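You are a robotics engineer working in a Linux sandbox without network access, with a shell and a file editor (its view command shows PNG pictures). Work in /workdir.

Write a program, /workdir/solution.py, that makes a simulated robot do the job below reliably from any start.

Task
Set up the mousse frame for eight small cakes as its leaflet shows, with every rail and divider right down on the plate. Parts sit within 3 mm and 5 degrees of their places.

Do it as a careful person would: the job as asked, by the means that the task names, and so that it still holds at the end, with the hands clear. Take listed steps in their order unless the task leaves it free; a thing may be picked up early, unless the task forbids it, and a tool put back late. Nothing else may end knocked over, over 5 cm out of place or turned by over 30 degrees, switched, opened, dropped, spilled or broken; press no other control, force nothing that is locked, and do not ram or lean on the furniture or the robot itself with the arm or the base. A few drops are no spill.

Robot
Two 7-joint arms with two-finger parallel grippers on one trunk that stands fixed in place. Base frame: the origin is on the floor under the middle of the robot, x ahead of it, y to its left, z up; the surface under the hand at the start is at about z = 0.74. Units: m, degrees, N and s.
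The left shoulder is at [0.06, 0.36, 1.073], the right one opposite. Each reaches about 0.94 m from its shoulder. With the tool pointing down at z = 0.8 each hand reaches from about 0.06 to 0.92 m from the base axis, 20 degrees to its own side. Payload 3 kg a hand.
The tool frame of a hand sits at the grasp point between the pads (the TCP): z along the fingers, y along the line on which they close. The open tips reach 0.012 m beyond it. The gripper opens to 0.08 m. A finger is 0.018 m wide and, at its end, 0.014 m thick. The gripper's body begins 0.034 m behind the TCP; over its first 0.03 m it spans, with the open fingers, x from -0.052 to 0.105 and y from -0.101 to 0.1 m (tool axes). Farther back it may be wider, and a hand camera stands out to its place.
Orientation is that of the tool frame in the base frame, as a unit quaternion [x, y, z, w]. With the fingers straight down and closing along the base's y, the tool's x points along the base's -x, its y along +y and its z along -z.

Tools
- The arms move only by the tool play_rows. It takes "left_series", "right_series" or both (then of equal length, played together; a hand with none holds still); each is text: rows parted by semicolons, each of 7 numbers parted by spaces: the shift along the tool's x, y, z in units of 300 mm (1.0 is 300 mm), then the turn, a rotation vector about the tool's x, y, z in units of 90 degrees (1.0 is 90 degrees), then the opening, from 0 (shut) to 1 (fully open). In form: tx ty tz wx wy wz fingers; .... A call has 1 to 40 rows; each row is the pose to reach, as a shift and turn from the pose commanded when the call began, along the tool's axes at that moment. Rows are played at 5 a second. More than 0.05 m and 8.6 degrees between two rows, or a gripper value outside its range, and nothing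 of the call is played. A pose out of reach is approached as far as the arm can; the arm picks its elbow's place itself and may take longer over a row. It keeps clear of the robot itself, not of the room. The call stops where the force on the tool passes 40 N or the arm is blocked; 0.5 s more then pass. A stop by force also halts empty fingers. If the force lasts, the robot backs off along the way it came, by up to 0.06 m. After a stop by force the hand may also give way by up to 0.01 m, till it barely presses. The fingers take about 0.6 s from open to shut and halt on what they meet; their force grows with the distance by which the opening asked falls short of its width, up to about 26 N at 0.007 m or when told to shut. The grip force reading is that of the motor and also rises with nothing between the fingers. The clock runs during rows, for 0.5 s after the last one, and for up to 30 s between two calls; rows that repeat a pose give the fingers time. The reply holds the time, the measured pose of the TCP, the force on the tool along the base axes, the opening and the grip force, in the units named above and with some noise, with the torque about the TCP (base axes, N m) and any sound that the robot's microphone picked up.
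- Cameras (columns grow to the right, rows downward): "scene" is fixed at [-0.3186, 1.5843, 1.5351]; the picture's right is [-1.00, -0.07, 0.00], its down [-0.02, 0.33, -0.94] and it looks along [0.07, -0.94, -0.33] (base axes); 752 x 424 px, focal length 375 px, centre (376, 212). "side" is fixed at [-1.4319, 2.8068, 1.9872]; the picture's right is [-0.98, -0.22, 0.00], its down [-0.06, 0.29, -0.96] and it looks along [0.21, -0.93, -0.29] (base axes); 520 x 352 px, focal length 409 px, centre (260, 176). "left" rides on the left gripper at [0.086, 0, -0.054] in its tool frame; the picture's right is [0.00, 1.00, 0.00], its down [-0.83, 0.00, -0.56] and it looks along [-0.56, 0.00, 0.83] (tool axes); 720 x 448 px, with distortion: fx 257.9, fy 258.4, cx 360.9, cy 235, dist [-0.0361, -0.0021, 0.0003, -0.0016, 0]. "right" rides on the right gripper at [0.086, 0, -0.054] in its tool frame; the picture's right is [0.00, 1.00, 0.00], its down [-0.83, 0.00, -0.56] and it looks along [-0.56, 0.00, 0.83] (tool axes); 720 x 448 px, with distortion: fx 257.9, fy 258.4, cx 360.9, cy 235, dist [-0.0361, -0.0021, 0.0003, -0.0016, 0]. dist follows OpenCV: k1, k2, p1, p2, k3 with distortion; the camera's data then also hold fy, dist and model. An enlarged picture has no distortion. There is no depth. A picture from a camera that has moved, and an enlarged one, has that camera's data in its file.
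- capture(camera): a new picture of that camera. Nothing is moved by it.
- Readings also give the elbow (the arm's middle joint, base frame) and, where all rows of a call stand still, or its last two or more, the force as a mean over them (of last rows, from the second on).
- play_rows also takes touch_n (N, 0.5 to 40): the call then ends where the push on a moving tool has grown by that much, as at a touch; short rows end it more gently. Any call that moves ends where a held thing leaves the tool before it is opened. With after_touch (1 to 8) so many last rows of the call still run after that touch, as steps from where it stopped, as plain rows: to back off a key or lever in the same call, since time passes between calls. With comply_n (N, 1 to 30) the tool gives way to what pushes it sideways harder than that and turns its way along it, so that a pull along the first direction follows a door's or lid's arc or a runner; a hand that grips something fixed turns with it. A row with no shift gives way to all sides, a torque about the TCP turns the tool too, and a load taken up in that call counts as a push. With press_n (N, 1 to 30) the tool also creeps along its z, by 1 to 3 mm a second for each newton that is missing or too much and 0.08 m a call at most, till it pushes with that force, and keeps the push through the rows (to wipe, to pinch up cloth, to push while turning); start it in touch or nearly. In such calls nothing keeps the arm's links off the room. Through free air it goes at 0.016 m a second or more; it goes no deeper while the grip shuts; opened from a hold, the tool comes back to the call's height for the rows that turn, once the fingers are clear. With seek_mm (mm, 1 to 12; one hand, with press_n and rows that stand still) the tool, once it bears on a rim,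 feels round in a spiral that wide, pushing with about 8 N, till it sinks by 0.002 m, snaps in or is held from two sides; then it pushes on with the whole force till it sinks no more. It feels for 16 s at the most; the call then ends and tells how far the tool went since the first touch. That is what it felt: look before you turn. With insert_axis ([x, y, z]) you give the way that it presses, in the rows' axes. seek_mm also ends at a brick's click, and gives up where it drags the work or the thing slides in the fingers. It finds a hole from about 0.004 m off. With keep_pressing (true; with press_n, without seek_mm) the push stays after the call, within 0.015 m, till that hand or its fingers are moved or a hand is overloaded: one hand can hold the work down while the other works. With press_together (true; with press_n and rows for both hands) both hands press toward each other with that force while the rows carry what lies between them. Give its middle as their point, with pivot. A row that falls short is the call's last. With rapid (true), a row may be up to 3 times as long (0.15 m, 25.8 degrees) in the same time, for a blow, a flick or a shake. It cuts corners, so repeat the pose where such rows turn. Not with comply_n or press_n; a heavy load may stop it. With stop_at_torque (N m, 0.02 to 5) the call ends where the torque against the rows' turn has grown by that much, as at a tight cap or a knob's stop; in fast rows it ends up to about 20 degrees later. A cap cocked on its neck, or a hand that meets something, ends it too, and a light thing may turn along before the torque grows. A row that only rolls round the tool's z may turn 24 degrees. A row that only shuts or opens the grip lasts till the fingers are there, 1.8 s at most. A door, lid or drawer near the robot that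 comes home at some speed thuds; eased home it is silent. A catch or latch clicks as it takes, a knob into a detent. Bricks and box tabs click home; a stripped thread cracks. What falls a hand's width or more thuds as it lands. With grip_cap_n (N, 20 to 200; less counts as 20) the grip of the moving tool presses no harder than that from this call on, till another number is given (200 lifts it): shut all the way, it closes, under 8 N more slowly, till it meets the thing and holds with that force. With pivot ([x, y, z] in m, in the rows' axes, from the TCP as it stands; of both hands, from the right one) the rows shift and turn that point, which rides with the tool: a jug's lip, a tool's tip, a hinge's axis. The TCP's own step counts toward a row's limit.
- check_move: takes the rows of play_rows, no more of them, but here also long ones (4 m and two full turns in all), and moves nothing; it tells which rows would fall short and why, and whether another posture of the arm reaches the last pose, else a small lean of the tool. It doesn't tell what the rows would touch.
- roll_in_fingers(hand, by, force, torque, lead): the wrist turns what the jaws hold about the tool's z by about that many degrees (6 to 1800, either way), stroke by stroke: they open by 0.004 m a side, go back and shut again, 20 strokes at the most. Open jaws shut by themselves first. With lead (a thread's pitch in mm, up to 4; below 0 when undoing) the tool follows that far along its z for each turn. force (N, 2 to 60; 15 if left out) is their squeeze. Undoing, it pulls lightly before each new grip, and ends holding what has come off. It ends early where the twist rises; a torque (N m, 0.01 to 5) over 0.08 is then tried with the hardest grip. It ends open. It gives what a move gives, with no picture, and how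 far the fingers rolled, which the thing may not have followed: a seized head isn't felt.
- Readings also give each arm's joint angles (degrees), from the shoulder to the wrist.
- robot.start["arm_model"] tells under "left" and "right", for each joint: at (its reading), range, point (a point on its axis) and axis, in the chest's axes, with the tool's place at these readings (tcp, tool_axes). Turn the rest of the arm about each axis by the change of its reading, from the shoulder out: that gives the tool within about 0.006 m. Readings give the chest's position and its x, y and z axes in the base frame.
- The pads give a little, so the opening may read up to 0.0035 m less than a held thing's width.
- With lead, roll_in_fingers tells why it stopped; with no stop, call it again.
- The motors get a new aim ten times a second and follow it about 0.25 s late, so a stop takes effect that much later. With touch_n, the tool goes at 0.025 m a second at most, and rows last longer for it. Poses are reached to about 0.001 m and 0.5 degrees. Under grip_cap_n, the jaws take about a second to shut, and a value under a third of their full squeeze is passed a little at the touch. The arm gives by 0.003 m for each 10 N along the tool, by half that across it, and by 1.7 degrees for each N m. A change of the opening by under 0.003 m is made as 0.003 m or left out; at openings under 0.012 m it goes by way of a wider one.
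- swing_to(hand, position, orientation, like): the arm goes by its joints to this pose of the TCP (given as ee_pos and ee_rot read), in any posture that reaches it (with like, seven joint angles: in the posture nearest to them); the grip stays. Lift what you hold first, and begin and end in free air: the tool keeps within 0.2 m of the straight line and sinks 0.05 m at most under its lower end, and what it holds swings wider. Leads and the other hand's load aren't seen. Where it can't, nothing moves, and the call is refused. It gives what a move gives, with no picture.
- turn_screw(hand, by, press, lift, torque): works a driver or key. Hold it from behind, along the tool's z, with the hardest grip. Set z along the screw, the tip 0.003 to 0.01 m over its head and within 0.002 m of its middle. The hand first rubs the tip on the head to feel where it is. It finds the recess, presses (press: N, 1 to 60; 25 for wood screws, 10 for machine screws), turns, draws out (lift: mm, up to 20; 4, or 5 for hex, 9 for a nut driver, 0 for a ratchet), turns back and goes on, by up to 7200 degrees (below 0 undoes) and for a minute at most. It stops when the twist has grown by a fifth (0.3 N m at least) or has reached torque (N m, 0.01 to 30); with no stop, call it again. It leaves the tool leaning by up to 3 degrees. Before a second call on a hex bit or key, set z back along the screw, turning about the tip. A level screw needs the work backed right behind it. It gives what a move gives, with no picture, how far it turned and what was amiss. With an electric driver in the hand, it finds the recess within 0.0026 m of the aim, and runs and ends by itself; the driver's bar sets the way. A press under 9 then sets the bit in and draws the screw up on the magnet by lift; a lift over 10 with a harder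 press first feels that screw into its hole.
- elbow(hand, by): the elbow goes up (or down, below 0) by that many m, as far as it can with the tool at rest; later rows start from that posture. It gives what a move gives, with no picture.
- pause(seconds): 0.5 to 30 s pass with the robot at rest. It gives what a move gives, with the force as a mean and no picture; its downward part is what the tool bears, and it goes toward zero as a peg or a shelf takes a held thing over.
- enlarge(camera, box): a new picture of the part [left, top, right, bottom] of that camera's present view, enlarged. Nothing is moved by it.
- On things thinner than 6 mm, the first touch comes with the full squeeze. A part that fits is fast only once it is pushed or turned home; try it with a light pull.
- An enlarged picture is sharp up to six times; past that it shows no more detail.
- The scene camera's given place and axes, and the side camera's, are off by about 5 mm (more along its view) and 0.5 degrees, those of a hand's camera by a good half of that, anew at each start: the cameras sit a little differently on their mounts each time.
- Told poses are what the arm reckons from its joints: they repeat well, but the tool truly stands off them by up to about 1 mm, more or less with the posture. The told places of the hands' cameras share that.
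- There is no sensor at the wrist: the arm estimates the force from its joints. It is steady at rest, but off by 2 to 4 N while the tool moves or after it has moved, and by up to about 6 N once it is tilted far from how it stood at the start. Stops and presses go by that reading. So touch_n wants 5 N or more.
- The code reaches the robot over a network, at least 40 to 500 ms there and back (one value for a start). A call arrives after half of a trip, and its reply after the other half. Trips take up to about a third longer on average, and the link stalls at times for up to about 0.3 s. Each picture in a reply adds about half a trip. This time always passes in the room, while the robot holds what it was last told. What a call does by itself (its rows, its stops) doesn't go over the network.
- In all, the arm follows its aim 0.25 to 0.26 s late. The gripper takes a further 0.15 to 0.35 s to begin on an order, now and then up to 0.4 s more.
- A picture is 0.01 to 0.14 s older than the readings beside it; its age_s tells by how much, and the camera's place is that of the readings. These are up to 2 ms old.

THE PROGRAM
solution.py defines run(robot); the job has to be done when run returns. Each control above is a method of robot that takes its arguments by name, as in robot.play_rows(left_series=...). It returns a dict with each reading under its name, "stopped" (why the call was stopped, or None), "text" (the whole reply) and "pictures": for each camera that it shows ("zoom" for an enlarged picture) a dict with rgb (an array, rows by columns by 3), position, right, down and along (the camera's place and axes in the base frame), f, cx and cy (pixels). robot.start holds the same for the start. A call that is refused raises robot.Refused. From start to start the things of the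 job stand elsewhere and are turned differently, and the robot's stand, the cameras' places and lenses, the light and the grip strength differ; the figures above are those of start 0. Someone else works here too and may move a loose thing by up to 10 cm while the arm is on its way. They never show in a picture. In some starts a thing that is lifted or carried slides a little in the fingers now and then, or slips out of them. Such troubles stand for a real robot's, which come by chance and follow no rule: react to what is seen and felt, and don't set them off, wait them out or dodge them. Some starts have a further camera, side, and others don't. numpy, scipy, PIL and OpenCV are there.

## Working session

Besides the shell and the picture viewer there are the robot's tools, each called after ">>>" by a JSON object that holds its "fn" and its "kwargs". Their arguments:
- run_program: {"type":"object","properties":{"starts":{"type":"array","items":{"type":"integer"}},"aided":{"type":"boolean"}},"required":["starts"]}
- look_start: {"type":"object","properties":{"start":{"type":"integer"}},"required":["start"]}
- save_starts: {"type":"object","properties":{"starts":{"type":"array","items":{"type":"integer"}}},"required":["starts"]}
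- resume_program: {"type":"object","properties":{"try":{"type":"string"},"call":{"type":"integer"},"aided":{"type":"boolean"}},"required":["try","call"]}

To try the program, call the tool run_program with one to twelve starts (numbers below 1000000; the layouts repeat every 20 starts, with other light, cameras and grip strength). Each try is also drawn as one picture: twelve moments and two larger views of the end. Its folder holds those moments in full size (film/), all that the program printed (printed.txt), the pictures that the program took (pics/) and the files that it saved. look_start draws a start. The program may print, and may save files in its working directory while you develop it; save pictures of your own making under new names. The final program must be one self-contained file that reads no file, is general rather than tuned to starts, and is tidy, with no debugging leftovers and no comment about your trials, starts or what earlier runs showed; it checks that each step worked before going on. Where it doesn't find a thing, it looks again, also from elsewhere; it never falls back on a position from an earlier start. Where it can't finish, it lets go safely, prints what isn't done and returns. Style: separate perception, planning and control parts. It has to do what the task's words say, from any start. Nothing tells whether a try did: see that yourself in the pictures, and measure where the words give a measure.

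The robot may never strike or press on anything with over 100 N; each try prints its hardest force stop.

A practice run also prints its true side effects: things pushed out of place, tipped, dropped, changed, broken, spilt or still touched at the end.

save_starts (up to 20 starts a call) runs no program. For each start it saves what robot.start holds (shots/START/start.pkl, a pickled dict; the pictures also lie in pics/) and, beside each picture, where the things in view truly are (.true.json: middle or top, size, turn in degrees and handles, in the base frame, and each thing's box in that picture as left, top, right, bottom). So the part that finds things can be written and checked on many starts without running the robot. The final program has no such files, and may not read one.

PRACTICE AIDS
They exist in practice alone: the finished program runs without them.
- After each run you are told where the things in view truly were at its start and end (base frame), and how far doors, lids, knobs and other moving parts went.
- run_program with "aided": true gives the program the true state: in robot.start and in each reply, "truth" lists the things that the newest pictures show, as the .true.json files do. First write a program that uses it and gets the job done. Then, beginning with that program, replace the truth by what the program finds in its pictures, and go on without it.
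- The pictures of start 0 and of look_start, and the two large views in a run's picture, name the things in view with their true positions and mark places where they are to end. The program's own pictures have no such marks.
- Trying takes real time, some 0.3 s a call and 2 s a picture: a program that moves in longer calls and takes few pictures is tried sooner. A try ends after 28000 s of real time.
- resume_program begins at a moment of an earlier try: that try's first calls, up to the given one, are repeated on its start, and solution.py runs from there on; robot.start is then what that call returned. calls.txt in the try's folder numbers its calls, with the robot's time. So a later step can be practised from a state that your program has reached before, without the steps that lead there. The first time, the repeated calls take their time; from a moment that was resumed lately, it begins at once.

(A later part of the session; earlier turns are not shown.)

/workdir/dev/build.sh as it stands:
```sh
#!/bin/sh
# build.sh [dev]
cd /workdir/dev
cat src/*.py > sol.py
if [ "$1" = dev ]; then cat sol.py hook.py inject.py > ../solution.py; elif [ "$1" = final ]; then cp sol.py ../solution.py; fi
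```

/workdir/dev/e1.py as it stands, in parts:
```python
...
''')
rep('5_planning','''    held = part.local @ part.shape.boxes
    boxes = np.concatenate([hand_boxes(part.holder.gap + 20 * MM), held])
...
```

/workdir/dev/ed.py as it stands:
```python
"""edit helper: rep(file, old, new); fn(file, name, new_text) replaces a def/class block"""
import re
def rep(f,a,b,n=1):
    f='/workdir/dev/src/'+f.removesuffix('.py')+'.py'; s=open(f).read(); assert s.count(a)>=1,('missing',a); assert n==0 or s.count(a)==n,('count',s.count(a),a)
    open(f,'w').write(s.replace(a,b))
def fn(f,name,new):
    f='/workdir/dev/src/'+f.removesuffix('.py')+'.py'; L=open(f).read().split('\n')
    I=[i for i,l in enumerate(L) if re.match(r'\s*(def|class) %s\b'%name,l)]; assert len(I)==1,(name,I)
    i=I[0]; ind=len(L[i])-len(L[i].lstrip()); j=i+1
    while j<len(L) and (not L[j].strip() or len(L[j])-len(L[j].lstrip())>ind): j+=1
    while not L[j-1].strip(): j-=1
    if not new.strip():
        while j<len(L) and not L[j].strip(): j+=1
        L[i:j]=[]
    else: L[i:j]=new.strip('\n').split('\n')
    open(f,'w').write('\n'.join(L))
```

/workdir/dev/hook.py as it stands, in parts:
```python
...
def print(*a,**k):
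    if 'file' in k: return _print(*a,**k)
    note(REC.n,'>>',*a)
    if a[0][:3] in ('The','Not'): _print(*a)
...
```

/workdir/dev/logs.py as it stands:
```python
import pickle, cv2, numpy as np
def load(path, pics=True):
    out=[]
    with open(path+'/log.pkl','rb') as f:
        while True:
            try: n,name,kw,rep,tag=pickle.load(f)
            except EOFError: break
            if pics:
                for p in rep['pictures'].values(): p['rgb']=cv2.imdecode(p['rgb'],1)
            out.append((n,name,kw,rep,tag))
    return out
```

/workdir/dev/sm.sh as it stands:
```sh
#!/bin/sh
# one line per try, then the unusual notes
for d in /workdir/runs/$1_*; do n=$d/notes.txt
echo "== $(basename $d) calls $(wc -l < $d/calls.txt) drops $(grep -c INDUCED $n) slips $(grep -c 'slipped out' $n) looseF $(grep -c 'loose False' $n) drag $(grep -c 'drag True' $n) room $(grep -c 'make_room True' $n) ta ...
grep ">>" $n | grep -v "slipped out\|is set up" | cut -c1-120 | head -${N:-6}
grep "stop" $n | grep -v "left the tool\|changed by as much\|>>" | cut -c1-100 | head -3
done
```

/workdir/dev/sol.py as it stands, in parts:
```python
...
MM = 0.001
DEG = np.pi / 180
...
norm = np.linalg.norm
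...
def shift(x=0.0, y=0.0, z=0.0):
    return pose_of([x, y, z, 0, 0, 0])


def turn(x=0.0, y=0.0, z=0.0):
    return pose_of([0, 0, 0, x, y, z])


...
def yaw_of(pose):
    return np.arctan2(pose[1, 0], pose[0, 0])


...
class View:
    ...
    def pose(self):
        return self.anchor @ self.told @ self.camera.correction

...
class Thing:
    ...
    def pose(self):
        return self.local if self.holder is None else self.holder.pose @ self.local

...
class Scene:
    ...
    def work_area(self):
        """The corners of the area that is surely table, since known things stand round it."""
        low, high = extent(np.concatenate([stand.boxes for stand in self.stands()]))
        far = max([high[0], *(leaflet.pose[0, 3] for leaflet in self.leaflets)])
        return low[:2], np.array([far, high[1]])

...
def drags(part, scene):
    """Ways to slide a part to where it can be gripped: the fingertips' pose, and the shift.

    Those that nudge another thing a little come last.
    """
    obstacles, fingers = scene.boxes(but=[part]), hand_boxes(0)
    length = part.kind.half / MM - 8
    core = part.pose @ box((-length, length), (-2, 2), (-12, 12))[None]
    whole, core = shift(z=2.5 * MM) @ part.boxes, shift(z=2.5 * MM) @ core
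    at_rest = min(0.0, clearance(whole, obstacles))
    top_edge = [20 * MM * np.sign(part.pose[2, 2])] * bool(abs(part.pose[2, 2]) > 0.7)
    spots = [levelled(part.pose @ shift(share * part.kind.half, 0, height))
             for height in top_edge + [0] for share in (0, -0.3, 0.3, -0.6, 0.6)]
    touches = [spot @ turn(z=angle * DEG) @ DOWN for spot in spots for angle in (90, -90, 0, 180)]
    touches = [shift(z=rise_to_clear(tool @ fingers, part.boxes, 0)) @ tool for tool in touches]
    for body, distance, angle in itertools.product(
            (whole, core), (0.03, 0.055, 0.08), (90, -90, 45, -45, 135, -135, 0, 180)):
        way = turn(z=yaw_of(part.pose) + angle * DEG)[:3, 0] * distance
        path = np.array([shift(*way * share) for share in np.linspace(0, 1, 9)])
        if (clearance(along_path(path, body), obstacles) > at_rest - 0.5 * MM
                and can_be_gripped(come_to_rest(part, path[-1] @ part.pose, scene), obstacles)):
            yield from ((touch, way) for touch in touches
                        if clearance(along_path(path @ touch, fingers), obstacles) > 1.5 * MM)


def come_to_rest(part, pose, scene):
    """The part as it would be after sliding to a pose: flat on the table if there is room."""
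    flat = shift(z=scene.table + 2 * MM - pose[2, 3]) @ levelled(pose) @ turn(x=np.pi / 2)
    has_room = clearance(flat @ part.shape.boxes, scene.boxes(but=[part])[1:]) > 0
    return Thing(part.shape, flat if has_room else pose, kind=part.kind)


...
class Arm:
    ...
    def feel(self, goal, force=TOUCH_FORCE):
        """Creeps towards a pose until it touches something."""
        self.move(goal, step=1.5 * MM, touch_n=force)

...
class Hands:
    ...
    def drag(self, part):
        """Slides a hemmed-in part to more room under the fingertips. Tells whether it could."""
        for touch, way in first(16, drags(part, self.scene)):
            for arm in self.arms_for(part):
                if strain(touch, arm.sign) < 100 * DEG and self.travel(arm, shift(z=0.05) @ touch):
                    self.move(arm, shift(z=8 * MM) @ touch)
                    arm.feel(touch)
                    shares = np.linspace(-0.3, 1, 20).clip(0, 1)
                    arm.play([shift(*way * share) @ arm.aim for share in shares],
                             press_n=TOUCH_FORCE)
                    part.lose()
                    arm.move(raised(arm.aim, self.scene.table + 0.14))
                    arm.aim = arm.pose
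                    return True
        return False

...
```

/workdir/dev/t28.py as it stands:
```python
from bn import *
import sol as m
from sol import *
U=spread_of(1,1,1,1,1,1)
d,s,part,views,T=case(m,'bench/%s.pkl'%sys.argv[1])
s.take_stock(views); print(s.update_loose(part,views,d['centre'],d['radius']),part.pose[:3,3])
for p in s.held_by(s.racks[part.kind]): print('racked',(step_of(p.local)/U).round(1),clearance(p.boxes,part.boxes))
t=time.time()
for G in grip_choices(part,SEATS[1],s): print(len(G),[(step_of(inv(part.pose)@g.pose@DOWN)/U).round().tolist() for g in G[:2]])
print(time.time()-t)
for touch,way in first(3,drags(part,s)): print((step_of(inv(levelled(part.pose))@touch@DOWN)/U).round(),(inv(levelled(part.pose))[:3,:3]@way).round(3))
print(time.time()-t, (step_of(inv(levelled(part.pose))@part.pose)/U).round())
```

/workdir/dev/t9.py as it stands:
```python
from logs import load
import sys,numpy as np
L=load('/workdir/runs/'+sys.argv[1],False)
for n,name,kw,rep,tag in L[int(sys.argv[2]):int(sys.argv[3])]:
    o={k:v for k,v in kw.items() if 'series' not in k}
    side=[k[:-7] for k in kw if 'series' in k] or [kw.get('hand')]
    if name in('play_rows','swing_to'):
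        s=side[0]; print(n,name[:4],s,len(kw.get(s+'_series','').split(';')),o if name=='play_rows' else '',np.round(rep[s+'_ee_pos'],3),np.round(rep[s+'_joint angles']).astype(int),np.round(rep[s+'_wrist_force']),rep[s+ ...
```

>>> {"fn": "run_program", "kwargs": {"starts": [76,65,66,61,73,74], "aided": true}}

```text
start 76: the program ran to its end; ended at 1150 s after 683 calls; force stops 0; side effects: none; picture: runs/025_start76/film.png
truly, at the start (base frame, m): mousse frame plate middle [0.433, 0.012, 0.754], turned 39.0 degrees; long silver rail middle [0.506, 0.313, 0.766], turned -18.0 degrees; long silver rail middle [0.494, 0.279, 0.766], turned -18.0 degrees; long silver rail middle [0.483, 0.244, 0.766], turned -18.0 degrees; teal divider middle [0.415, -0.214, 0.766], turned -33.0 degrees; teal divider middle [0.395, -0.244, 0.766], turned -33.0 degrees; teal divider middle [0.376, -0.274, 0.766], turned -33.0 degrees; teal divider middle [0.356, -0.304, 0.766], turned -33.0 degrees; teal divider middle [0.336, -0.334, 0.766], turned -33.0 degrees; frame leaflet middle [0.764, 0.119, 0.873], turned -99.0 degrees; short drying rack middle [0.376, -0.274, 0.749], turned -123.0 degrees; blue bridge bar middle [0.475, -0.53, 0.744], turned -90.0 degrees; strainer disc middle [0.36, -0.55, 0.752], turned -90.0 degrees; red knob middle [0.54, -0.55, 0.754], turned 90.0 degrees; long drying rack middle [0.494, 0.279, 0.749], turned -108.0 degrees
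truly, at the end (base frame, m): mousse frame plate middle [0.433, 0.012, 0.754], turned 39.0 degrees; long silver rail middle [0.4, 0.053, 0.769], turned 39.0 degrees; long silver rail middle [0.465, -0.028, 0.769], turned 39.0 degrees; long silver rail middle [0.433, 0.012, 0.769], turned 39.0 degrees; teal divider middle [0.433, 0.012, 0.769], turned -51.0 degrees; teal divider middle [0.47, 0.042, 0.769], turned -51.0 degrees; teal divider middle [0.395, -0.018, 0.769], turned -51.0 degrees; teal divider middle [0.507, 0.073, 0.769], turned -51.0 degrees; teal divider middle [0.358, -0.048, 0.769], turned -51.0 degrees; long drying rack middle [0.494, 0.279, 0.749], turned -108.0 degrees; blue bridge bar middle [0.475, -0.53, 0.744], turned -90.0 degrees; short drying rack middle [0.376, -0.274, 0.749], turned -123.0 degrees; red knob middle [0.54, -0.55, 0.754], turned 90.0 degrees; strainer disc middle [0.36, -0.55, 0.752], turned -90.0 degrees; glaze depositor middle [0.405, -0.74, 0.842], turned -90.0 degrees
The frame is set up.

start 65: the program ran to its end; ended at 477 s after 340 calls; force stops 0; side effects: none; picture: runs/025_start65/film.png
truly, at the start (base frame, m): mousse frame plate middle [0.536, 0.062, 0.754], turned 93.0 degrees; long silver rail middle [0.416, 0.353, 0.766], turned 17.0 degrees; long silver rail middle [0.426, 0.319, 0.766], turned 17.0 degrees; long silver rail middle [0.437, 0.284, 0.766], turned 17.0 degrees; teal divider middle [0.337, -0.122, 0.766], turned 26.0 degrees; teal divider middle [0.352, -0.154, 0.766], turned 26.0 degrees; teal divider middle [0.368, -0.187, 0.766], turned 26.0 degrees; teal divider middle [0.384, -0.219, 0.766], turned 26.0 degrees; teal divider middle [0.4, -0.251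, 0.766], turned 26.0 degrees; long drying rack middle [0.426, 0.319, 0.749], turned -73.0 degrees; short drying rack middle [0.368, -0.187, 0.749], turned -64.0 degrees; frame leaflet middle [0.758, -0.068, 0.873], turned -83.0 degrees; blue bridge bar middle [0.475, -0.48, 0.744], turned -90.0 degrees
truly, at the end (base frame, m): mousse frame plate middle [0.536, 0.062, 0.754], turned 93.0 degrees; long silver rail middle [0.484, 0.06, 0.769], turned -87.0 degrees; long silver rail middle [0.588, 0.064, 0.769], turned -87.0 degrees; long silver rail middle [0.536, 0.062, 0.769], turned -87.0 degrees; teal divider middle [0.536, 0.062, 0.769], turned 2.0 degrees; teal divider middle [0.534, 0.11, 0.769], turned 2.0 degrees; teal divider middle [0.538, 0.014, 0.769], turned 3.0 degrees; teal divider middle [0.531, 0.158, 0.769], turned 2.0 degrees; teal divider middle [0.54, -0.034, 0.769], turned 2.0 degrees; long drying rack middle [0.427, 0.318, 0.749], turned -73.0 degrees; blue bridge bar middle [0.475, -0.48, 0.744], turned -90.0 degrees; red knob middle [0.54, -0.5, 0.754], turned 90.0 degrees; strainer disc middle [0.36, -0.5, 0.752], turned -90.0 degrees; short drying rack middle [0.369, -0.187, 0.749], turned -64.0 degrees; glaze depositor middle [0.405, -0.69, 0.842], turned -90.0 degrees
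The frame is set up.

start 66: the program ran to its end; ended at 679 s after 437 calls; force stops 0; side effects: none; picture: runs/025_start66/film.png
truly, at the start (base frame, m): mousse frame plate middle [0.436, 0.165, 0.754], turned -27.0 degrees; long silver rail middle [0.412, 0.44, 0.766], turned -29.0 degrees; long silver rail middle [0.395, 0.409, 0.766], turned -29.0 degrees; long silver rail middle [0.377, 0.377, 0.766], turned -29.0 degrees; teal divider middle [0.415, -0.061, 0.766], turned -35.0 degrees; teal divider middle [0.394, -0.09, 0.766], turned -35.0 degrees; teal divider middle [0.374, -0.12, 0.766], turned -35.0 degrees; teal divider middle [0.353, -0.149, 0.766], turned -35.0 degrees; teal divider middle [0.333, -0.179, 0.766], turned -35.0 degrees; frame leaflet middle [0.764, 0.185, 0.873], turned -104.0 degrees; long drying rack middle [0.395, 0.409, 0.749], turned -119.0 degrees; short drying rack middle [0.374, -0.12, 0.749], turned -125.0 degrees; red knob middle [0.54, -0.4, 0.754], turned 90.0 degrees; blue bridge bar middle [0.475, -0.38, 0.744], turned -90.0 degrees
truly, at the end (base frame, m): mousse frame plate middle [0.436, 0.165, 0.754], turned -27.0 degrees; long silver rail middle [0.459, 0.211, 0.769], turned -27.0 degrees; long silver rail middle [0.412, 0.118, 0.769], turned -27.0 degrees; long silver rail middle [0.436, 0.165, 0.769], turned -27.0 degrees; teal divider middle [0.436, 0.165, 0.769], turned 63.0 degrees; teal divider middle [0.393, 0.187, 0.769], turned 63.0 degrees; teal divider middle [0.479, 0.143, 0.769], turned 63.0 degrees; teal divider middle [0.35, 0.208, 0.769], turned 63.0 degrees; teal divider middle [0.521, 0.121, 0.769], turned 63.0 degrees; red knob middle [0.54, -0.4, 0.754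], turned 90.0 degrees; blue bridge bar middle [0.475, -0.38, 0.744], turned -90.0 degrees; long drying rack middle [0.394, 0.407, 0.749], turned -119.0 degrees; glaze depositor middle [0.405, -0.59, 0.842], turned -90.0 degrees; strainer disc middle [0.36, -0.4, 0.752], turned -90.0 degrees; short drying rack middle [0.372, -0.123, 0.749], turned -125.0 degrees; piston rod middle [0.475, -0.77, 0.838], turned -90.0 degrees
The frame is set up.

start 61: the program ran to its end; ended at 890 s after 511 calls; force stops 1, the hardest at 40 N; side effects: none; picture: runs/025_start61/film.png
truly, at the start (base frame, m): mousse frame plate middle [0.435, 0.083, 0.754], turned 5.0 degrees; long silver rail middle [0.368, 0.322, 0.766], turned 25.0 degrees; long silver rail middle [0.383, 0.29, 0.766], turned 25.0 degrees; long silver rail middle [0.399, 0.257, 0.766], turned 25.0 degrees; teal divider middle [0.508, -0.074, 0.766], turned 36.0 degrees; teal divider middle [0.53, -0.103, 0.766], turned 36.0 degrees; teal divider middle [0.551, -0.132, 0.766], turned 36.0 degrees; teal divider middle [0.572, -0.161, 0.766], turned 36.0 degrees; teal divider middle [0.594, -0.19, 0.766], turned 36.0 degrees; red knob middle [0.54, -0.45, 0.754], turned 90.0 degrees; short drying rack middle [0.551, -0.132, 0.749], turned -54.0 degrees; long drying rack middle [0.383, 0.29, 0.749], turned -65.0 degrees; blue bridge bar middle [0.475, -0.43, 0.744], turned -90.0 degrees; strainer disc middle [0.36, -0.45, 0.752], turned -90.0 degrees; frame leaflet middle [0.793, 0.077, 0.873], turned -95.0 degrees; glaze depositor middle [0.405, -0.64, 0.842], turned -90.0 degrees
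truly, at the end (base frame, m): mousse frame plate middle [0.435, 0.083, 0.754], turned 5.0 degrees; long silver rail middle [0.43, 0.135, 0.769], turned 5.0 degrees; long silver rail middle [0.439, 0.031, 0.769], turned 5.0 degrees; long silver rail middle [0.435, 0.083, 0.769], turned 5.0 degrees; teal divider middle [0.435, 0.083, 0.769], turned -85.0 degrees; teal divider middle [0.387, 0.079, 0.769], turned 95.0 degrees; teal divider middle [0.483, 0.087, 0.769], turned 95.0 degrees; teal divider middle [0.339, 0.075, 0.769], turned 95.0 degrees; teal divider middle [0.53, 0.091, 0.769], turned -85.0 degrees; blue bridge bar middle [0.475, -0.43, 0.744], turned -90.0 degrees; red knob middle [0.54, -0.45, 0.754], turned 90.0 degrees; strainer disc middle [0.36, -0.45, 0.752], turned -90.0 degrees; long drying rack middle [0.383, 0.29, 0.749], turned -65.0 degrees; glaze depositor middle [0.405, -0.64, 0.842], turned -90.0 degrees; short drying rack middle [0.549, -0.133, 0.749], turned -52.0 degrees
The frame is set up.

start 73: the program ran to its end; ended at 807 s after 456 calls; force stops 0; side effects: none; picture: runs/025_start73/film.png
truly, at the start (base frame, m): mousse frame plate middle [0.461, -0.038, 0.754], turned -41.0 degrees; long silver rail middle [0.519, 0.275, 0.766], turned 20.0 degrees; long silver rail middle [0.532, 0.241, 0.766], turned 20.0 degrees; long silver rail middle [0.544, 0.207, 0.766], turned 20.0 degrees; teal divider middle [0.466, -0.23, 0.766], turned 9.0 degrees; teal divider middle [0.471, -0.265, 0.766], turned 9.0 degrees; teal divider middle [0.477, -0.301, 0.766], turned 9.0 degrees; teal divider middle [0.483, -0.336, 0.766], turned 9.0 degrees; teal divider middle [0.488, -0.372, 0.766], turned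 9.0 degrees; short drying rack middle [0.477, -0.301, 0.749], turned -81.0 degrees; long drying rack middle [0.532, 0.241, 0.749], turned -70.0 degrees; frame leaflet middle [0.776, 0.064, 0.873], turned -90.0 degrees; blue bridge bar middle [0.525, -0.58, 0.744], turned -90.0 degrees; strainer disc middle [0.41, -0.6, 0.752], turned -90.0 degrees; red knob middle [0.59, -0.6, 0.754], turned 90.0 degrees
truly, at the end (base frame, m): mousse frame plate middle [0.461, -0.038, 0.754], turned -41.0 degrees; long silver rail middle [0.495, 0.001, 0.769], turned -41.0 degrees; long silver rail middle [0.427, -0.077, 0.769], turned -41.0 degrees; long silver rail middle [0.461, -0.038, 0.769], turned -41.0 degrees; teal divider middle [0.461, -0.038, 0.769], turned 49.0 degrees; teal divider middle [0.425, -0.007, 0.769], turned 49.0 degrees; teal divider middle [0.497, -0.07, 0.769], turned 49.0 degrees; teal divider middle [0.389, 0.025, 0.769], turned 49.0 degrees; teal divider middle [0.533, -0.102, 0.769], turned 49.0 degrees; short drying rack middle [0.477, -0.299, 0.749], turned -81.0 degrees; long drying rack middle [0.531, 0.242, 0.749], turned -71.0 degrees; blue bridge bar middle [0.525, -0.58, 0.744], turned -90.0 degrees; strainer disc middle [0.41, -0.6, 0.752], turned -90.0 degrees; red knob middle [0.59, -0.6, 0.754], turned 90.0 degrees
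The frame is set up.

start 74: the program ran to its end; ended at 664 s after 442 calls; force stops 0; side effects: none; picture: runs/025_start74/film.png
truly, at the start (base frame, m): mousse frame plate middle [0.484, 0.022, 0.754], turned 176.0 degrees; long silver rail middle [0.548, 0.269, 0.766], turned 9.0 degrees; long silver rail middle [0.554, 0.233, 0.766], turned 9.0 degrees; long silver rail middle [0.559, 0.198, 0.766], turned 9.0 degrees; teal divider middle [0.534, -0.205, 0.766], turned -2.0 degrees; teal divider middle [0.532, -0.241, 0.766], turned -2.0 degrees; teal divider middle [0.531, -0.277, 0.766], turned -2.0 degrees; teal divider middle [0.529, -0.313, 0.766], turned -2.0 degrees; teal divider middle [0.528, -0.349, 0.766], turned -2.0 degrees; short drying rack middle [0.531, -0.277, 0.749], turned -92.0 degrees; long drying rack middle [0.554, 0.233, 0.749], turned -81.0 degrees; frame leaflet middle [0.837, -0.012, 0.873], turned -90.0 degrees; blue bridge bar middle [0.525, -0.53, 0.744], turned -90.0 degrees; red knob middle [0.59, -0.55, 0.754], turned 90.0 degrees
truly, at the end (base frame, m): mousse frame plate middle [0.484, 0.022, 0.754], turned 176.0 degrees; long silver rail middle [0.487, 0.074, 0.769], turned -4.0 degrees; long silver rail middle [0.48, -0.03, 0.769], turned -4.0 degrees; long silver rail middle [0.484, 0.022, 0.769], turned -4.0 degrees; teal divider middle [0.484, 0.022, 0.769], turned 86.0 degrees; teal divider middle [0.436, 0.025, 0.769], turned 86.0 degrees; teal divider middle [0.531, 0.018, 0.769], turned 86.0 degrees; teal divider middle [0.388, 0.029, 0.769], turned 86.0 degrees; teal divider middle [0.579, 0.015, 0.769], turned -94.0 degrees; short drying rack middle [0.531, -0.276, 0.749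], turned -92.0 degrees; blue bridge bar middle [0.525, -0.53, 0.744], turned -90.0 degrees; strainer disc middle [0.41, -0.55, 0.752], turned -90.0 degrees; red knob middle [0.59, -0.55, 0.754], turned 90.0 degrees; long drying rack middle [0.554, 0.233, 0.749], turned -81.0 degrees; glaze depositor middle [0.455, -0.74, 0.842], turned -90.0 degrees
The frame is set up.
```

```bash
cd /workdir/dev; N=10 ./sm.sh 025
```

```text
== 025_start61 calls 511 drops 7 slips 7 looseF 0 drag 5 room 0 table 0 cpu 198
  249 stop 2 (right hand): the force on the tool passed its limit at 40
== 025_start65 calls 340 drops 5 slips 5 looseF 0 drag 0 room 0 table 0 cpu 96
== 025_start66 calls 437 drops 8 slips 8 looseF 0 drag 0 room 0 table 0 cpu 131
== 025_start73 calls 456 drops 7 slips 7 looseF 0 drag 1 room 0 table 0 cpu 139
== 025_start74 calls 442 drops 9 slips 9 looseF 0 drag 0 room 0 table 0 cpu 142
== 025_start76 calls 683 drops 10 slips 13 looseF 0 drag 3 room 0 table 0 cpu 263
173 >> outer rail: the rail was not where it had been
479 >> outer divider: the fingers missed the divider
```

```bash
cd /workdir/dev; awk '$1>=200 && $1<=330' ../runs/025_start61/notes.txt | cut -c1-140 | head -30; python t9.py 025_start61 245 252 | cut -c1-200; awk '$1>=150 && $1<=200' ../runs/025_start76/notes.txt | cut -c1-140
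```

```text
  205 INDUCED CARRY 0/9
205 >> middle divider: the divider slipped out of the fingers
  214 loose True 201/201/70/38 [485.5 -38.6 747.3] yaw 39 tilt 86 T[-0.5 1.4 0.3] tilt 86
  214 pick_up False
  220 drag True
  229 loose True 216/216/96/54 [441.4 -30.8 742.9] yaw 22 tilt 90 T[-0.6 1.2 0.9] tilt 90
  229 pick_up False
  235 drag True
  244 loose True 229/107/79/55 [430.4 -57.0 742.8] yaw 22 tilt 89 T[-0.6 1.0 0.8] tilt 90
  244 pick_up False
  249 stop 2 (right hand): the force on the tool passed its limit at 40
  250 drag True
  259 loose True 222/97/47/41 [430.1 -57.2 742.9] yaw 22 tilt 90 T[-0.9 0.8 0.9] tilt 90
  259 pick_up False
  265 drag True
  274 loose True 221/107/48/43 [401.9 -67.8 742.8] yaw 22 tilt 90 T[-1.1 1.2 0.8] tilt 90
  278 grip right pinch [-58.0 -10.0 0.0 90.0 -0.0 -0.0] open 50 head 22
  281 stop 7 (right hand): the force on the tool changed by as much as 
  289 held True 0.75/198 [-58.9 0.3 9.4 90.5 0.3 0.6] T[1.1 0.8 0.6] tilt 45
  297 take_over 
  303 held True 0.74/175 [1.2 0.6 4.5 -0.1 -0.2 0.1] T[-0.2 -0.1 -0.1] tilt 0
  310 set True 0.85/202 [0.3 -0.4 0.2 -0.5 -0.0 0.3] h 0.2 T[0.0 -0.2 -0.8] tilt 0
310 inner divider
  327 left hand would fall short: row 3, 4, 5 (row 3: joint 2, 4 at its end (1 is at the shoulder); short by 0.023 m
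  328 left hand would fall short: row 4, 5, 6 (row 4: joint 2, 4 at its end (1 is at the shoulder); short by 0.027 m
  329 left hand would fall short: row 5, 6 (row 5: joint 2, 4 at its end (1 is at the shoulder); short by 0.015 m an
246 play right 17 {} [ 0.431 -0.057  0.807] [ 25  19  13 141 -12  21 -64] [-2.  1.  0.] 0.0  
247 play right 2 {} [ 0.43  -0.057  0.765] [ 29  26   8 139 -14  16 -63] [-3. -0.  1.] 0.0  
248 play right 6 {'touch_n': 8} [ 0.43  -0.057  0.757] [ 29  28   8 138 -14  15 -62] [-1. -0. -1.] 0.0  
249 play right 20 {'press_n': 8} [ 0.43  -0.057  0.756] [ 29  28   8 138 -14  14 -62] [-0.  0.  1.] 0.0  row 2 (right hand): the force on the tool passed its limit at 40 N (the reading 
250 play right 4 {} [ 0.43  -0.057  0.879] [ 23   8  16 142  -4  30 -69] [-3. -1.  0.] 0.0  
  161 INDUCED CARRY 3/15
161 >> outer rail: the rail slipped out of the fingers
  170 loose True 307/306/172/177 [474.6 220.5 752.6] yaw 1 tilt 89 T[-0.4 0.5 -1.4] tilt 88
  173 there False 0.24/159 T[68.6 38.5 10.6] tilt 90
173 >> outer rail: the rail was not where it had been
  184 loose True 285/179/186/107 [405.6 182.4 741.0] yaw 176 tilt 90 T[-0.4 0.4 -1.0] tilt 90
  188 grip left pinch [-58.0 -11.5 0.0 -0.0 127.3 -127.3] open 45 head -4
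  191 stop 8 (left hand): the force on the tool changed by as much as w
  197 INDUCED LIFT 8/9
197 >> outer rail: the rail slipped out of the fingers
```

```bash
cd /workdir/dev; python - <<'E'
from logs import load
import glob,numpy as np
for d in sorted(glob.glob('/workdir/runs/02[05]_*')+glob.glob('/workdir/runs/018_*')):
    L=load(d,False)
    for i,(n,name,kw,rep,_) in enumerate(L):
        if 'press_n' in kw:
            s=[k[:-7] for k in kw if 'series' in k][0]; p=L[i-1][3]
            print(d[-11:],n,'felt' if p['stopped'] else 'free',p[s+'_ee_pos'][2],p[s+'_wrist_force'][2],'->',rep[s+'_ee_pos'][2],rep[s+'_wrist_force'][2],'moved %.0f'%(1000*np.linalg.norm(np.subtract(rep[s+'_ee_pos'],p[s+'_ee_pos'])[:2])),(rep['stopped'] or '')[30:230])
E
```

```text
018_start37 180 free 0.798 -0.1 -> 0.7609 0.1 moved 53  the force on the tool passed its limit at 40 N (the readings are from after the stop); the commanded pose is now the measured one
018_start37 224 free 0.7978 0.5 -> 0.7629 1.2 moved 30 
018_start37 239 free 0.7975 0.8 -> 0.7616 5.3 moved 51 
018_start39 179 free 0.8001 1.6 -> 0.8004 6.7 moved 31 
018_start39 194 free 0.7672 2.6 -> 0.7655 5.6 moved 28 
020_start51 182 free 0.7633 0.4 -> 0.7608 7.5 moved 29 
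020_start54 223 free 0.7821 -0.1 -> 0.7737 7.2 moved 30 
025_start61 219 free 0.763 1.1 -> 0.7561 6.2 moved 53 
025_start61 234 free 0.7573 1.2 -> 0.756 7.4 moved 28 
025_start61 249 free 0.7573 -0.6 -> 0.7562 1.1 moved 0  the force on the tool passed its limit at 40 N (the readings are from after the stop); the commanded pose is now the measured one
025_start61 264 free 0.7578 1.8 -> 0.7559 7.1 moved 29 
025_start61 452 free 0.7748 0.2 -> 0.7609 4.8 moved 28 
025_start73 395 free 0.7679 0.6 -> 0.7619 6.2 moved 31 
025_start76 312 free 0.8107 2.9 -> 0.7961 3.0 moved 30 
025_start76 330 free 0.7752 -1.5 -> 0.7743 4.5 moved 30 
025_start76 521 free 0.7759 -1.8 -> 0.7743 5.2 moved 30 
```

```bash
cd /workdir/dev; python - <<'E'
from ed import *
rep('6_control','arm.feel(touch)','arm.feel(shift(z=-4 * MM) @ touch)')
rep('5_planning','''    for body, distance, angle in itertools.product(
            (whole, core), (0.03, 0.055, 0.08), (90, -90, 45, -45, 135, -135, 0, 180)):
        way = turn(z=yaw_of(part.pose) + angle * DEG)[:3, 0] * distance
''','''    for body, way in itertools.product((whole, core), ways_to_slide(part, scene)):
''')
rep('5_planning','''def come_to_rest(''','''def ways_to_slide(part, scene):
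    """Shifts for a part, short ones first, that don't take it far towards the table's edges."""
    (low, high), middle = scene.work_area(), part.pose[:2, 3]

    def strays(way):
        before, after = (max(0, *(low - at), *(at - high)) for at in (middle, middle + way[:2]))
        return after - before

    ways = [turn(z=yaw_of(part.pose) + angle * DEG)[:3, 0] * distance
            for distance in (0.03, 0.055, 0.08) for angle in (90, -90, 45, -45, 135, -135, 0, 180)]
    return sorted((way for way in ways if strays(way) < 0.035), key=lambda way: strays(way) > 0.01)


def come_to_rest(''')
E
./build.sh dev; awk 'length>100' sol.py; python t28.py 023_start136_0078 | tail -3; cat >> inject.py <<'E'
E
```

```text
[ -0.  13.  28.  -0.  -0. -90.] [ 0.   -0.03  0.  ]
[-0. 13. 28.  0. -0.  0.] [ 0.   -0.03  0.  ]
3.8514575958251953 [  0.   0.   0. -42.  -0.  -0.]
```

>>> {"fn": "run_program", "kwargs": {"starts": [62,63,64,67,68,69,70], "aided": true}}

```text
start 62: the program ran to its end; ended at 743 s after 429 calls; force stops 0; side effects: none; picture: runs/026_start62/film.png
truly, at the start (base frame, m): mousse frame plate middle [0.465, 0.078, 0.754], turned -27.0 degrees; long silver rail middle [0.525, 0.373, 0.766], turned -21.0 degrees; long silver rail middle [0.512, 0.34, 0.766], turned -21.0 degrees; long silver rail middle [0.5, 0.306, 0.766], turned -21.0 degrees; teal divider middle [0.411, -0.097, 0.766], turned 1.0 degrees; teal divider middle [0.412, -0.133, 0.766], turned 1.0 degrees; teal divider middle [0.413, -0.169, 0.766], turned 1.0 degrees; teal divider middle [0.414, -0.205, 0.766], turned 1.0 degrees; teal divider middle [0.415, -0.241, 0.766], turned 1.0 degrees; long drying rack middle [0.512, 0.34, 0.749], turned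 -111.0 degrees; short drying rack middle [0.413, -0.169, 0.749], turned -89.0 degrees; frame leaflet middle [0.776, -0.016, 0.873], turned -83.0 degrees; blue bridge bar middle [0.475, -0.48, 0.744], turned -90.0 degrees; red knob middle [0.54, -0.5, 0.754], turned 90.0 degrees; strainer disc middle [0.36, -0.5, 0.752], turned -90.0 degrees
truly, at the end (base frame, m): mousse frame plate middle [0.465, 0.077, 0.754], turned -27.0 degrees; long silver rail middle [0.488, 0.123, 0.769], turned -27.0 degrees; long silver rail middle [0.441, 0.031, 0.769], turned -27.0 degrees; long silver rail middle [0.465, 0.077, 0.769], turned -27.0 degrees; teal divider middle [0.465, 0.077, 0.769], turned 63.0 degrees; teal divider middle [0.422, 0.099, 0.769], turned 63.0 degrees; teal divider middle [0.508, 0.055, 0.769], turned 63.0 degrees; teal divider middle [0.379, 0.12, 0.769], turned 63.0 degrees; teal divider middle [0.551, 0.033, 0.769], turned 63.0 degrees; long drying rack middle [0.512, 0.34, 0.749], turned -111.0 degrees; blue bridge bar middle [0.475, -0.48, 0.744], turned -90.0 degrees; red knob middle [0.54, -0.5, 0.754], turned 90.0 degrees; strainer disc middle [0.36, -0.5, 0.752], turned -90.0 degrees; short drying rack middle [0.413, -0.17, 0.749], turned -88.0 degrees; glaze depositor middle [0.405, -0.69, 0.842], turned -90.0 degrees
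The frame is set up.

start 63: the program ran to its end; ended at 877 s after 507 calls; force stops 0; side effects: none; picture: runs/026_start63/film.png
truly, at the start (base frame, m): mousse frame plate middle [0.496, 0.049, 0.754], turned -172.0 degrees; long silver rail middle [0.466, 0.274, 0.766], turned 5.0 degrees; long silver rail middle [0.469, 0.238, 0.766], turned 5.0 degrees; long silver rail middle [0.473, 0.203, 0.766], turned 5.0 degrees; teal divider middle [0.512, -0.113, 0.766], turned 26.0 degrees; teal divider middle [0.528, -0.145, 0.766], turned 26.0 degrees; teal divider middle [0.543, -0.177, 0.766], turned 26.0 degrees; teal divider middle [0.559, -0.21, 0.766], turned 26.0 degrees; teal divider middle [0.575, -0.242, 0.766], turned 26.0 degrees; frame leaflet middle [0.789, 0.115, 0.873], turned -92.0 degrees; long drying rack middle [0.469, 0.238, 0.749], turned -85.0 degrees; short drying rack middle [0.543, -0.177, 0.749], turned -64.0 degrees; red knob middle [0.59, -0.5, 0.754], turned 90.0 degrees; blue bridge bar middle [0.525, -0.48, 0.744], turned -90.0 degrees; strainer disc middle [0.41, -0.5, 0.752], turned -90.0 degrees
truly, at the end (base frame, m): mousse frame plate middle [0.496, 0.049, 0.754], turned -172.0 degrees; long silver rail middle [0.489, 0.1, 0.769], turned 8.0 degrees; long silver rail middle [0.504, -0.002, 0.769], turned 8.0 degrees; long silver rail middle [0.496, 0.049, 0.769], turned 8.0 degrees; teal divider middle [0.497, 0.049, 0.769], turned 99.0 degrees; teal divider middle [0.591, 0.063, 0.769], turned 99.0 degrees; teal divider middle [0.402, 0.035, 0.769], turned 98.0 degrees; teal divider middle [0.544, 0.056, 0.769], turned 98.0 degrees; teal divider middle [0.449, 0.042, 0.769], turned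 98.0 degrees; blue bridge bar middle [0.525, -0.48, 0.744], turned -90.0 degrees; strainer disc middle [0.41, -0.5, 0.752], turned -90.0 degrees; red knob middle [0.59, -0.5, 0.754], turned 90.0 degrees; long drying rack middle [0.47, 0.238, 0.749], turned -85.0 degrees; glaze depositor middle [0.455, -0.69, 0.842], turned -90.0 degrees; short drying rack middle [0.542, -0.175, 0.749], turned -64.0 degrees
The frame is set up.

start 64: the program ran to its end; ended at 762 s after 411 calls; force stops 0; side effects: none; picture: runs/026_start64/film.png
truly, at the start (base frame, m): mousse frame plate middle [0.499, 0.056, 0.754], turned 97.0 degrees; long silver rail middle [0.63, 0.37, 0.766], turned -10.0 degrees; long silver rail middle [0.624, 0.335, 0.766], turned -10.0 degrees; long silver rail middle [0.618, 0.299, 0.766], turned -10.0 degrees; teal divider middle [0.442, -0.138, 0.766], turned 0.0 degrees; teal divider middle [0.442, -0.174, 0.766], turned 0.0 degrees; teal divider middle [0.442, -0.21, 0.766], turned 0.0 degrees; teal divider middle [0.442, -0.246, 0.766], turned 0.0 degrees; teal divider middle [0.442, -0.282, 0.766], turned 0.0 degrees; short drying rack middle [0.442, -0.21, 0.749], turned -90.0 degrees; blue bridge bar middle [0.575, -0.48, 0.744], turned -90.0 degrees; red knob middle [0.64, -0.5, 0.754], turned 90.0 degrees; long drying rack middle [0.624, 0.335, 0.749], turned -100.0 degrees; frame leaflet middle [0.81, -0.073, 0.873], turned -96.0 degrees; strainer disc middle [0.46, -0.5, 0.752], turned -90.0 degrees
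truly, at the end (base frame, m): mousse frame plate middle [0.499, 0.056, 0.754], turned 97.0 degrees; long silver rail middle [0.55, 0.062, 0.769], turned -83.0 degrees; long silver rail middle [0.447, 0.05, 0.769], turned -83.0 degrees; long silver rail middle [0.499, 0.056, 0.769], turned -83.0 degrees; teal divider middle [0.499, 0.056, 0.769], turned 7.0 degrees; teal divider middle [0.493, 0.104, 0.769], turned 7.0 degrees; teal divider middle [0.505, 0.008, 0.769], turned 7.0 degrees; teal divider middle [0.487, 0.151, 0.769], turned 7.0 degrees; teal divider middle [0.51, -0.039, 0.769], turned 7.0 degrees; strainer disc middle [0.46, -0.5, 0.752], turned -90.0 degrees; blue bridge bar middle [0.575, -0.48, 0.744], turned -90.0 degrees; long drying rack middle [0.624, 0.335, 0.749], turned -100.0 degrees; short drying rack middle [0.442, -0.21, 0.749], turned -90.0 degrees; red knob middle [0.64, -0.5, 0.754], turned 90.0 degrees; glaze depositor middle [0.505, -0.69, 0.842], turned -90.0 degrees
The frame is set up.

start 67: the program ran to its end; ended at 849 s after 512 calls; force stops 0; side effects: none; picture: runs/026_start67/film.png
truly, at the start (base frame, m): mousse frame plate middle [0.504, 0.056, 0.754], turned -24.0 degrees; long silver rail middle [0.606, 0.315, 0.766], turned 6.0 degrees; long silver rail middle [0.61, 0.279, 0.766], turned 6.0 degrees; long silver rail middle [0.614, 0.243, 0.766], turned 6.0 degrees; teal divider middle [0.498, -0.159, 0.766], turned 1.0 degrees; teal divider middle [0.498, -0.195, 0.766], turned 1.0 degrees; teal divider middle [0.499, -0.231, 0.766], turned 1.0 degrees; teal divider middle [0.5, -0.267, 0.766], turned 1.0 degrees; teal divider middle [0.5, -0.303, 0.766], turned 1.0 degrees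; short drying rack middle [0.499, -0.231, 0.749], turned -89.0 degrees; long drying rack middle [0.61, 0.279, 0.749], turned -84.0 degrees; strainer disc middle [0.46, -0.5, 0.752], turned -90.0 degrees; blue bridge bar middle [0.575, -0.48, 0.744], turned -90.0 degrees; red knob middle [0.64, -0.5, 0.754], turned 90.0 degrees; frame leaflet middle [0.801, -0.02, 0.873], turned -82.0 degrees; glaze depositor middle [0.505, -0.69, 0.842], turned -90.0 degrees
truly, at the end (base frame, m): mousse frame plate middle [0.504, 0.056, 0.754], turned -24.0 degrees; long silver rail middle [0.525, 0.104, 0.769], turned -24.0 degrees; long silver rail middle [0.504, 0.056, 0.769], turned -24.0 degrees; long silver rail middle [0.484, 0.009, 0.769], turned -24.0 degrees; teal divider middle [0.504, 0.056, 0.769], turned 66.0 degrees; teal divider middle [0.46, 0.076, 0.769], turned 66.0 degrees; teal divider middle [0.548, 0.037, 0.769], turned 66.0 degrees; teal divider middle [0.416, 0.095, 0.769], turned 66.0 degrees; teal divider middle [0.592, 0.018, 0.769], turned 67.0 degrees; strainer disc middle [0.46, -0.5, 0.752], turned -90.0 degrees; blue bridge bar middle [0.575, -0.48, 0.744], turned -90.0 degrees; short drying rack middle [0.499, -0.23, 0.749], turned -89.0 degrees; red knob middle [0.64, -0.5, 0.754], turned 90.0 degrees; long drying rack middle [0.61, 0.279, 0.749], turned -84.0 degrees; glaze depositor middle [0.505, -0.69, 0.842], turned -90.0 degrees
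The frame is set up.

start 68: the program ran to its end; ended at 666 s after 402 calls; force stops 0; side effects: none; picture: runs/026_start68/film.png
truly, at the start (base frame, m): mousse frame plate middle [0.457, 0.145, 0.754], turned 18.0 degrees; long silver rail middle [0.446, 0.423, 0.766], turned -20.0 degrees; long silver rail middle [0.434, 0.389, 0.766], turned -20.0 degrees; long silver rail middle [0.422, 0.355, 0.766], turned -20.0 degrees; teal divider middle [0.527, -0.068, 0.766], turned 31.0 degrees; teal divider middle [0.546, -0.099, 0.766], turned 31.0 degrees; teal divider middle [0.564, -0.13, 0.766], turned 31.0 degrees; teal divider middle [0.583, -0.161, 0.766], turned 31.0 degrees; teal divider middle [0.601, -0.192, 0.766], turned 31.0 degrees; frame leaflet middle [0.734, 0.199, 0.873], turned -87.0 degrees; long drying rack middle [0.434, 0.389, 0.749], turned -110.0 degrees; short drying rack middle [0.564, -0.13, 0.749], turned -59.0 degrees; red knob middle [0.54, -0.45, 0.754], turned 90.0 degrees; blue bridge bar middle [0.475, -0.43, 0.744], turned -90.0 degrees
truly, at the end (base frame, m): mousse frame plate middle [0.457, 0.145, 0.754], turned 18.0 degrees; long silver rail middle [0.441, 0.194, 0.769], turned 19.0 degrees; long silver rail middle [0.474, 0.096, 0.769], turned 19.0 degrees; long silver rail middle [0.457, 0.145, 0.769], turned 19.0 degrees; teal divider middle [0.457, 0.145, 0.769], turned 109.0 degrees; teal divider middle [0.412, 0.13, 0.769], turned 109.0 degrees; teal divider middle [0.503, 0.161, 0.769], turned 109.0 degrees; teal divider middle [0.366, 0.114, 0.769], turned 108.0 degrees; teal divider middle [0.548, 0.176, 0.769], turned 109.0 degrees; long drying rack middle [0.434, 0.389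, 0.749], turned -110.0 degrees; blue bridge bar middle [0.475, -0.43, 0.744], turned -90.0 degrees; red knob middle [0.54, -0.45, 0.754], turned 90.0 degrees; strainer disc middle [0.36, -0.45, 0.752], turned -90.0 degrees; glaze depositor middle [0.405, -0.64, 0.842], turned -90.0 degrees; frame leaflet middle [0.734, 0.199, 0.873], turned -87.0 degrees; short drying rack middle [0.566, -0.132, 0.749], turned -59.0 degrees
The frame is set up.

start 69: the program ran to its end; ended at 1271 s after 610 calls; force stops 0; side effects: none; picture: runs/026_start69/film.png
truly, at the start (base frame, m): mousse frame plate middle [0.474, 0.097, 0.754], turned -99.0 degrees; long silver rail middle [0.44, 0.419, 0.766], turned 16.0 degrees; long silver rail middle [0.45, 0.384, 0.766], turned 16.0 degrees; long silver rail middle [0.46, 0.35, 0.766], turned 16.0 degrees; teal divider middle [0.445, -0.138, 0.766], turned 9.0 degrees; teal divider middle [0.451, -0.173, 0.766], turned 9.0 degrees; teal divider middle [0.456, -0.209, 0.766], turned 9.0 degrees; teal divider middle [0.461, -0.245, 0.766], turned 9.0 degrees; teal divider middle [0.467, -0.28, 0.766], turned 9.0 degrees; short drying rack middle [0.456, -0.209, 0.749], turned -81.0 degrees; long drying rack middle [0.45, 0.384, 0.749], turned -74.0 degrees; blue bridge bar middle [0.475, -0.43, 0.744], turned -90.0 degrees; red knob middle [0.54, -0.45, 0.754], turned 90.0 degrees; frame leaflet middle [0.789, -0.003, 0.873], turned -98.0 degrees; strainer disc middle [0.36, -0.45, 0.752], turned -90.0 degrees
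truly, at the end (base frame, m): mousse frame plate middle [0.474, 0.097, 0.754], turned -99.0 degrees; long silver rail middle [0.422, 0.106, 0.769], turned -99.0 degrees; long silver rail middle [0.525, 0.088, 0.769], turned 81.0 degrees; long silver rail middle [0.474, 0.097, 0.769], turned -99.0 degrees; teal divider middle [0.474, 0.096, 0.769], turned -10.0 degrees; teal divider middle [0.481, 0.144, 0.769], turned -10.0 degrees; teal divider middle [0.466, 0.049, 0.769], turned -9.0 degrees; teal divider middle [0.489, 0.191, 0.769], turned -10.0 degrees; teal divider middle [0.458, 0.002, 0.769], turned -10.0 degrees; long drying rack middle [0.45, 0.384, 0.749], turned -74.0 degrees; blue bridge bar middle [0.475, -0.43, 0.744], turned -90.0 degrees; red knob middle [0.54, -0.45, 0.754], turned 90.0 degrees; strainer disc middle [0.36, -0.45, 0.752], turned -90.0 degrees; glaze depositor middle [0.405, -0.64, 0.842], turned -90.0 degrees; short drying rack middle [0.456, -0.208, 0.749], turned -81.0 degrees
The frame is set up.

start 70: the program ran to its end; ended at 831 s after 482 calls; force stops 0; side effects: none; picture: runs/026_start70/film.png
truly, at the start (base frame, m): mousse frame plate middle [0.557, 0.099, 0.754], turned 82.0 degrees; long silver rail middle [0.549, 0.392, 0.766], turned 21.0 degrees; long silver rail middle [0.562, 0.359, 0.766], turned 21.0 degrees; long silver rail middle [0.574, 0.325, 0.766], turned 21.0 degrees; teal divider middle [0.41, -0.103, 0.766], turned 38.0 degrees; teal divider middle [0.432, -0.131, 0.766], turned 38.0 degrees; teal divider middle [0.454, -0.16, 0.766], turned 38.0 degrees; teal divider middle [0.476, -0.188, 0.766], turned 38.0 degrees; teal divider middle [0.499, -0.217,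 0.766], turned 38.0 degrees; short drying rack middle [0.454, -0.16, 0.749], turned -52.0 degrees; long drying rack middle [0.562, 0.359, 0.749], turned -69.0 degrees; blue bridge bar middle [0.525, -0.43, 0.744], turned -90.0 degrees; red knob middle [0.59, -0.45, 0.754], turned 90.0 degrees; strainer disc middle [0.41, -0.45, 0.752], turned -90.0 degrees; frame leaflet middle [0.818, 0.031, 0.873], turned -75.0 degrees
truly, at the end (base frame, m): mousse frame plate middle [0.557, 0.1, 0.754], turned 82.0 degrees; long silver rail middle [0.505, 0.107, 0.769], turned -98.0 degrees; long silver rail middle [0.609, 0.093, 0.769], turned -98.0 degrees; long silver rail middle [0.557, 0.1, 0.769], turned -98.0 degrees; teal divider middle [0.557, 0.1, 0.769], turned -8.0 degrees; teal divider middle [0.563, 0.147, 0.769], turned -8.0 degrees; teal divider middle [0.551, 0.052, 0.769], turned -8.0 degrees; teal divider middle [0.544, 0.004, 0.769], turned -8.0 degrees; teal divider middle [0.569, 0.195, 0.769], turned -7.0 degrees; strainer disc middle [0.41, -0.45, 0.752], turned -90.0 degrees; blue bridge bar middle [0.525, -0.43, 0.744], turned -90.0 degrees; long drying rack middle [0.561, 0.36, 0.749], turned -68.0 degrees; red knob middle [0.59, -0.45, 0.754], turned 90.0 degrees; glaze depositor middle [0.455, -0.64, 0.842], turned -90.0 degrees; short drying rack middle [0.45, -0.155, 0.749], turned -52.0 degrees
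The frame is set up.
```

```bash
cd /workdir/dev; N=10 ./sm.sh 026
```

```text
== 026_start62 calls 429 drops 8 slips 9 looseF 0 drag 0 room 0 table 0 cpu 162
== 026_start63 calls 507 drops 9 slips 11 looseF 0 drag 0 room 0 table 0 cpu 193
443 >> outer divider: the fingers missed the divider
== 026_start64 calls 410 drops 8 slips 8 looseF 0 drag 0 room 0 table 0 cpu 151
== 026_start67 calls 512 drops 6 slips 7 looseF 0 drag 3 room 0 table 0 cpu 220
90 >> middle rail: the fingers missed the rail
122 >> middle rail: the fingers missed the rail
139 >> middle rail: the fingers missed the rail
268 >> outer rail: the rack was not where it had been
== 026_start68 calls 402 drops 7 slips 8 looseF 0 drag 0 room 0 table 0 cpu 145
== 026_start69 calls 610 drops 9 slips 11 looseF 0 drag 4 room 0 table 0 cpu 239
== 026_start70 calls 482 drops 11 slips 11 looseF 0 drag 0 room 0 table 0 cpu 191
345 >> outer divider: the rack was not where it had been
```

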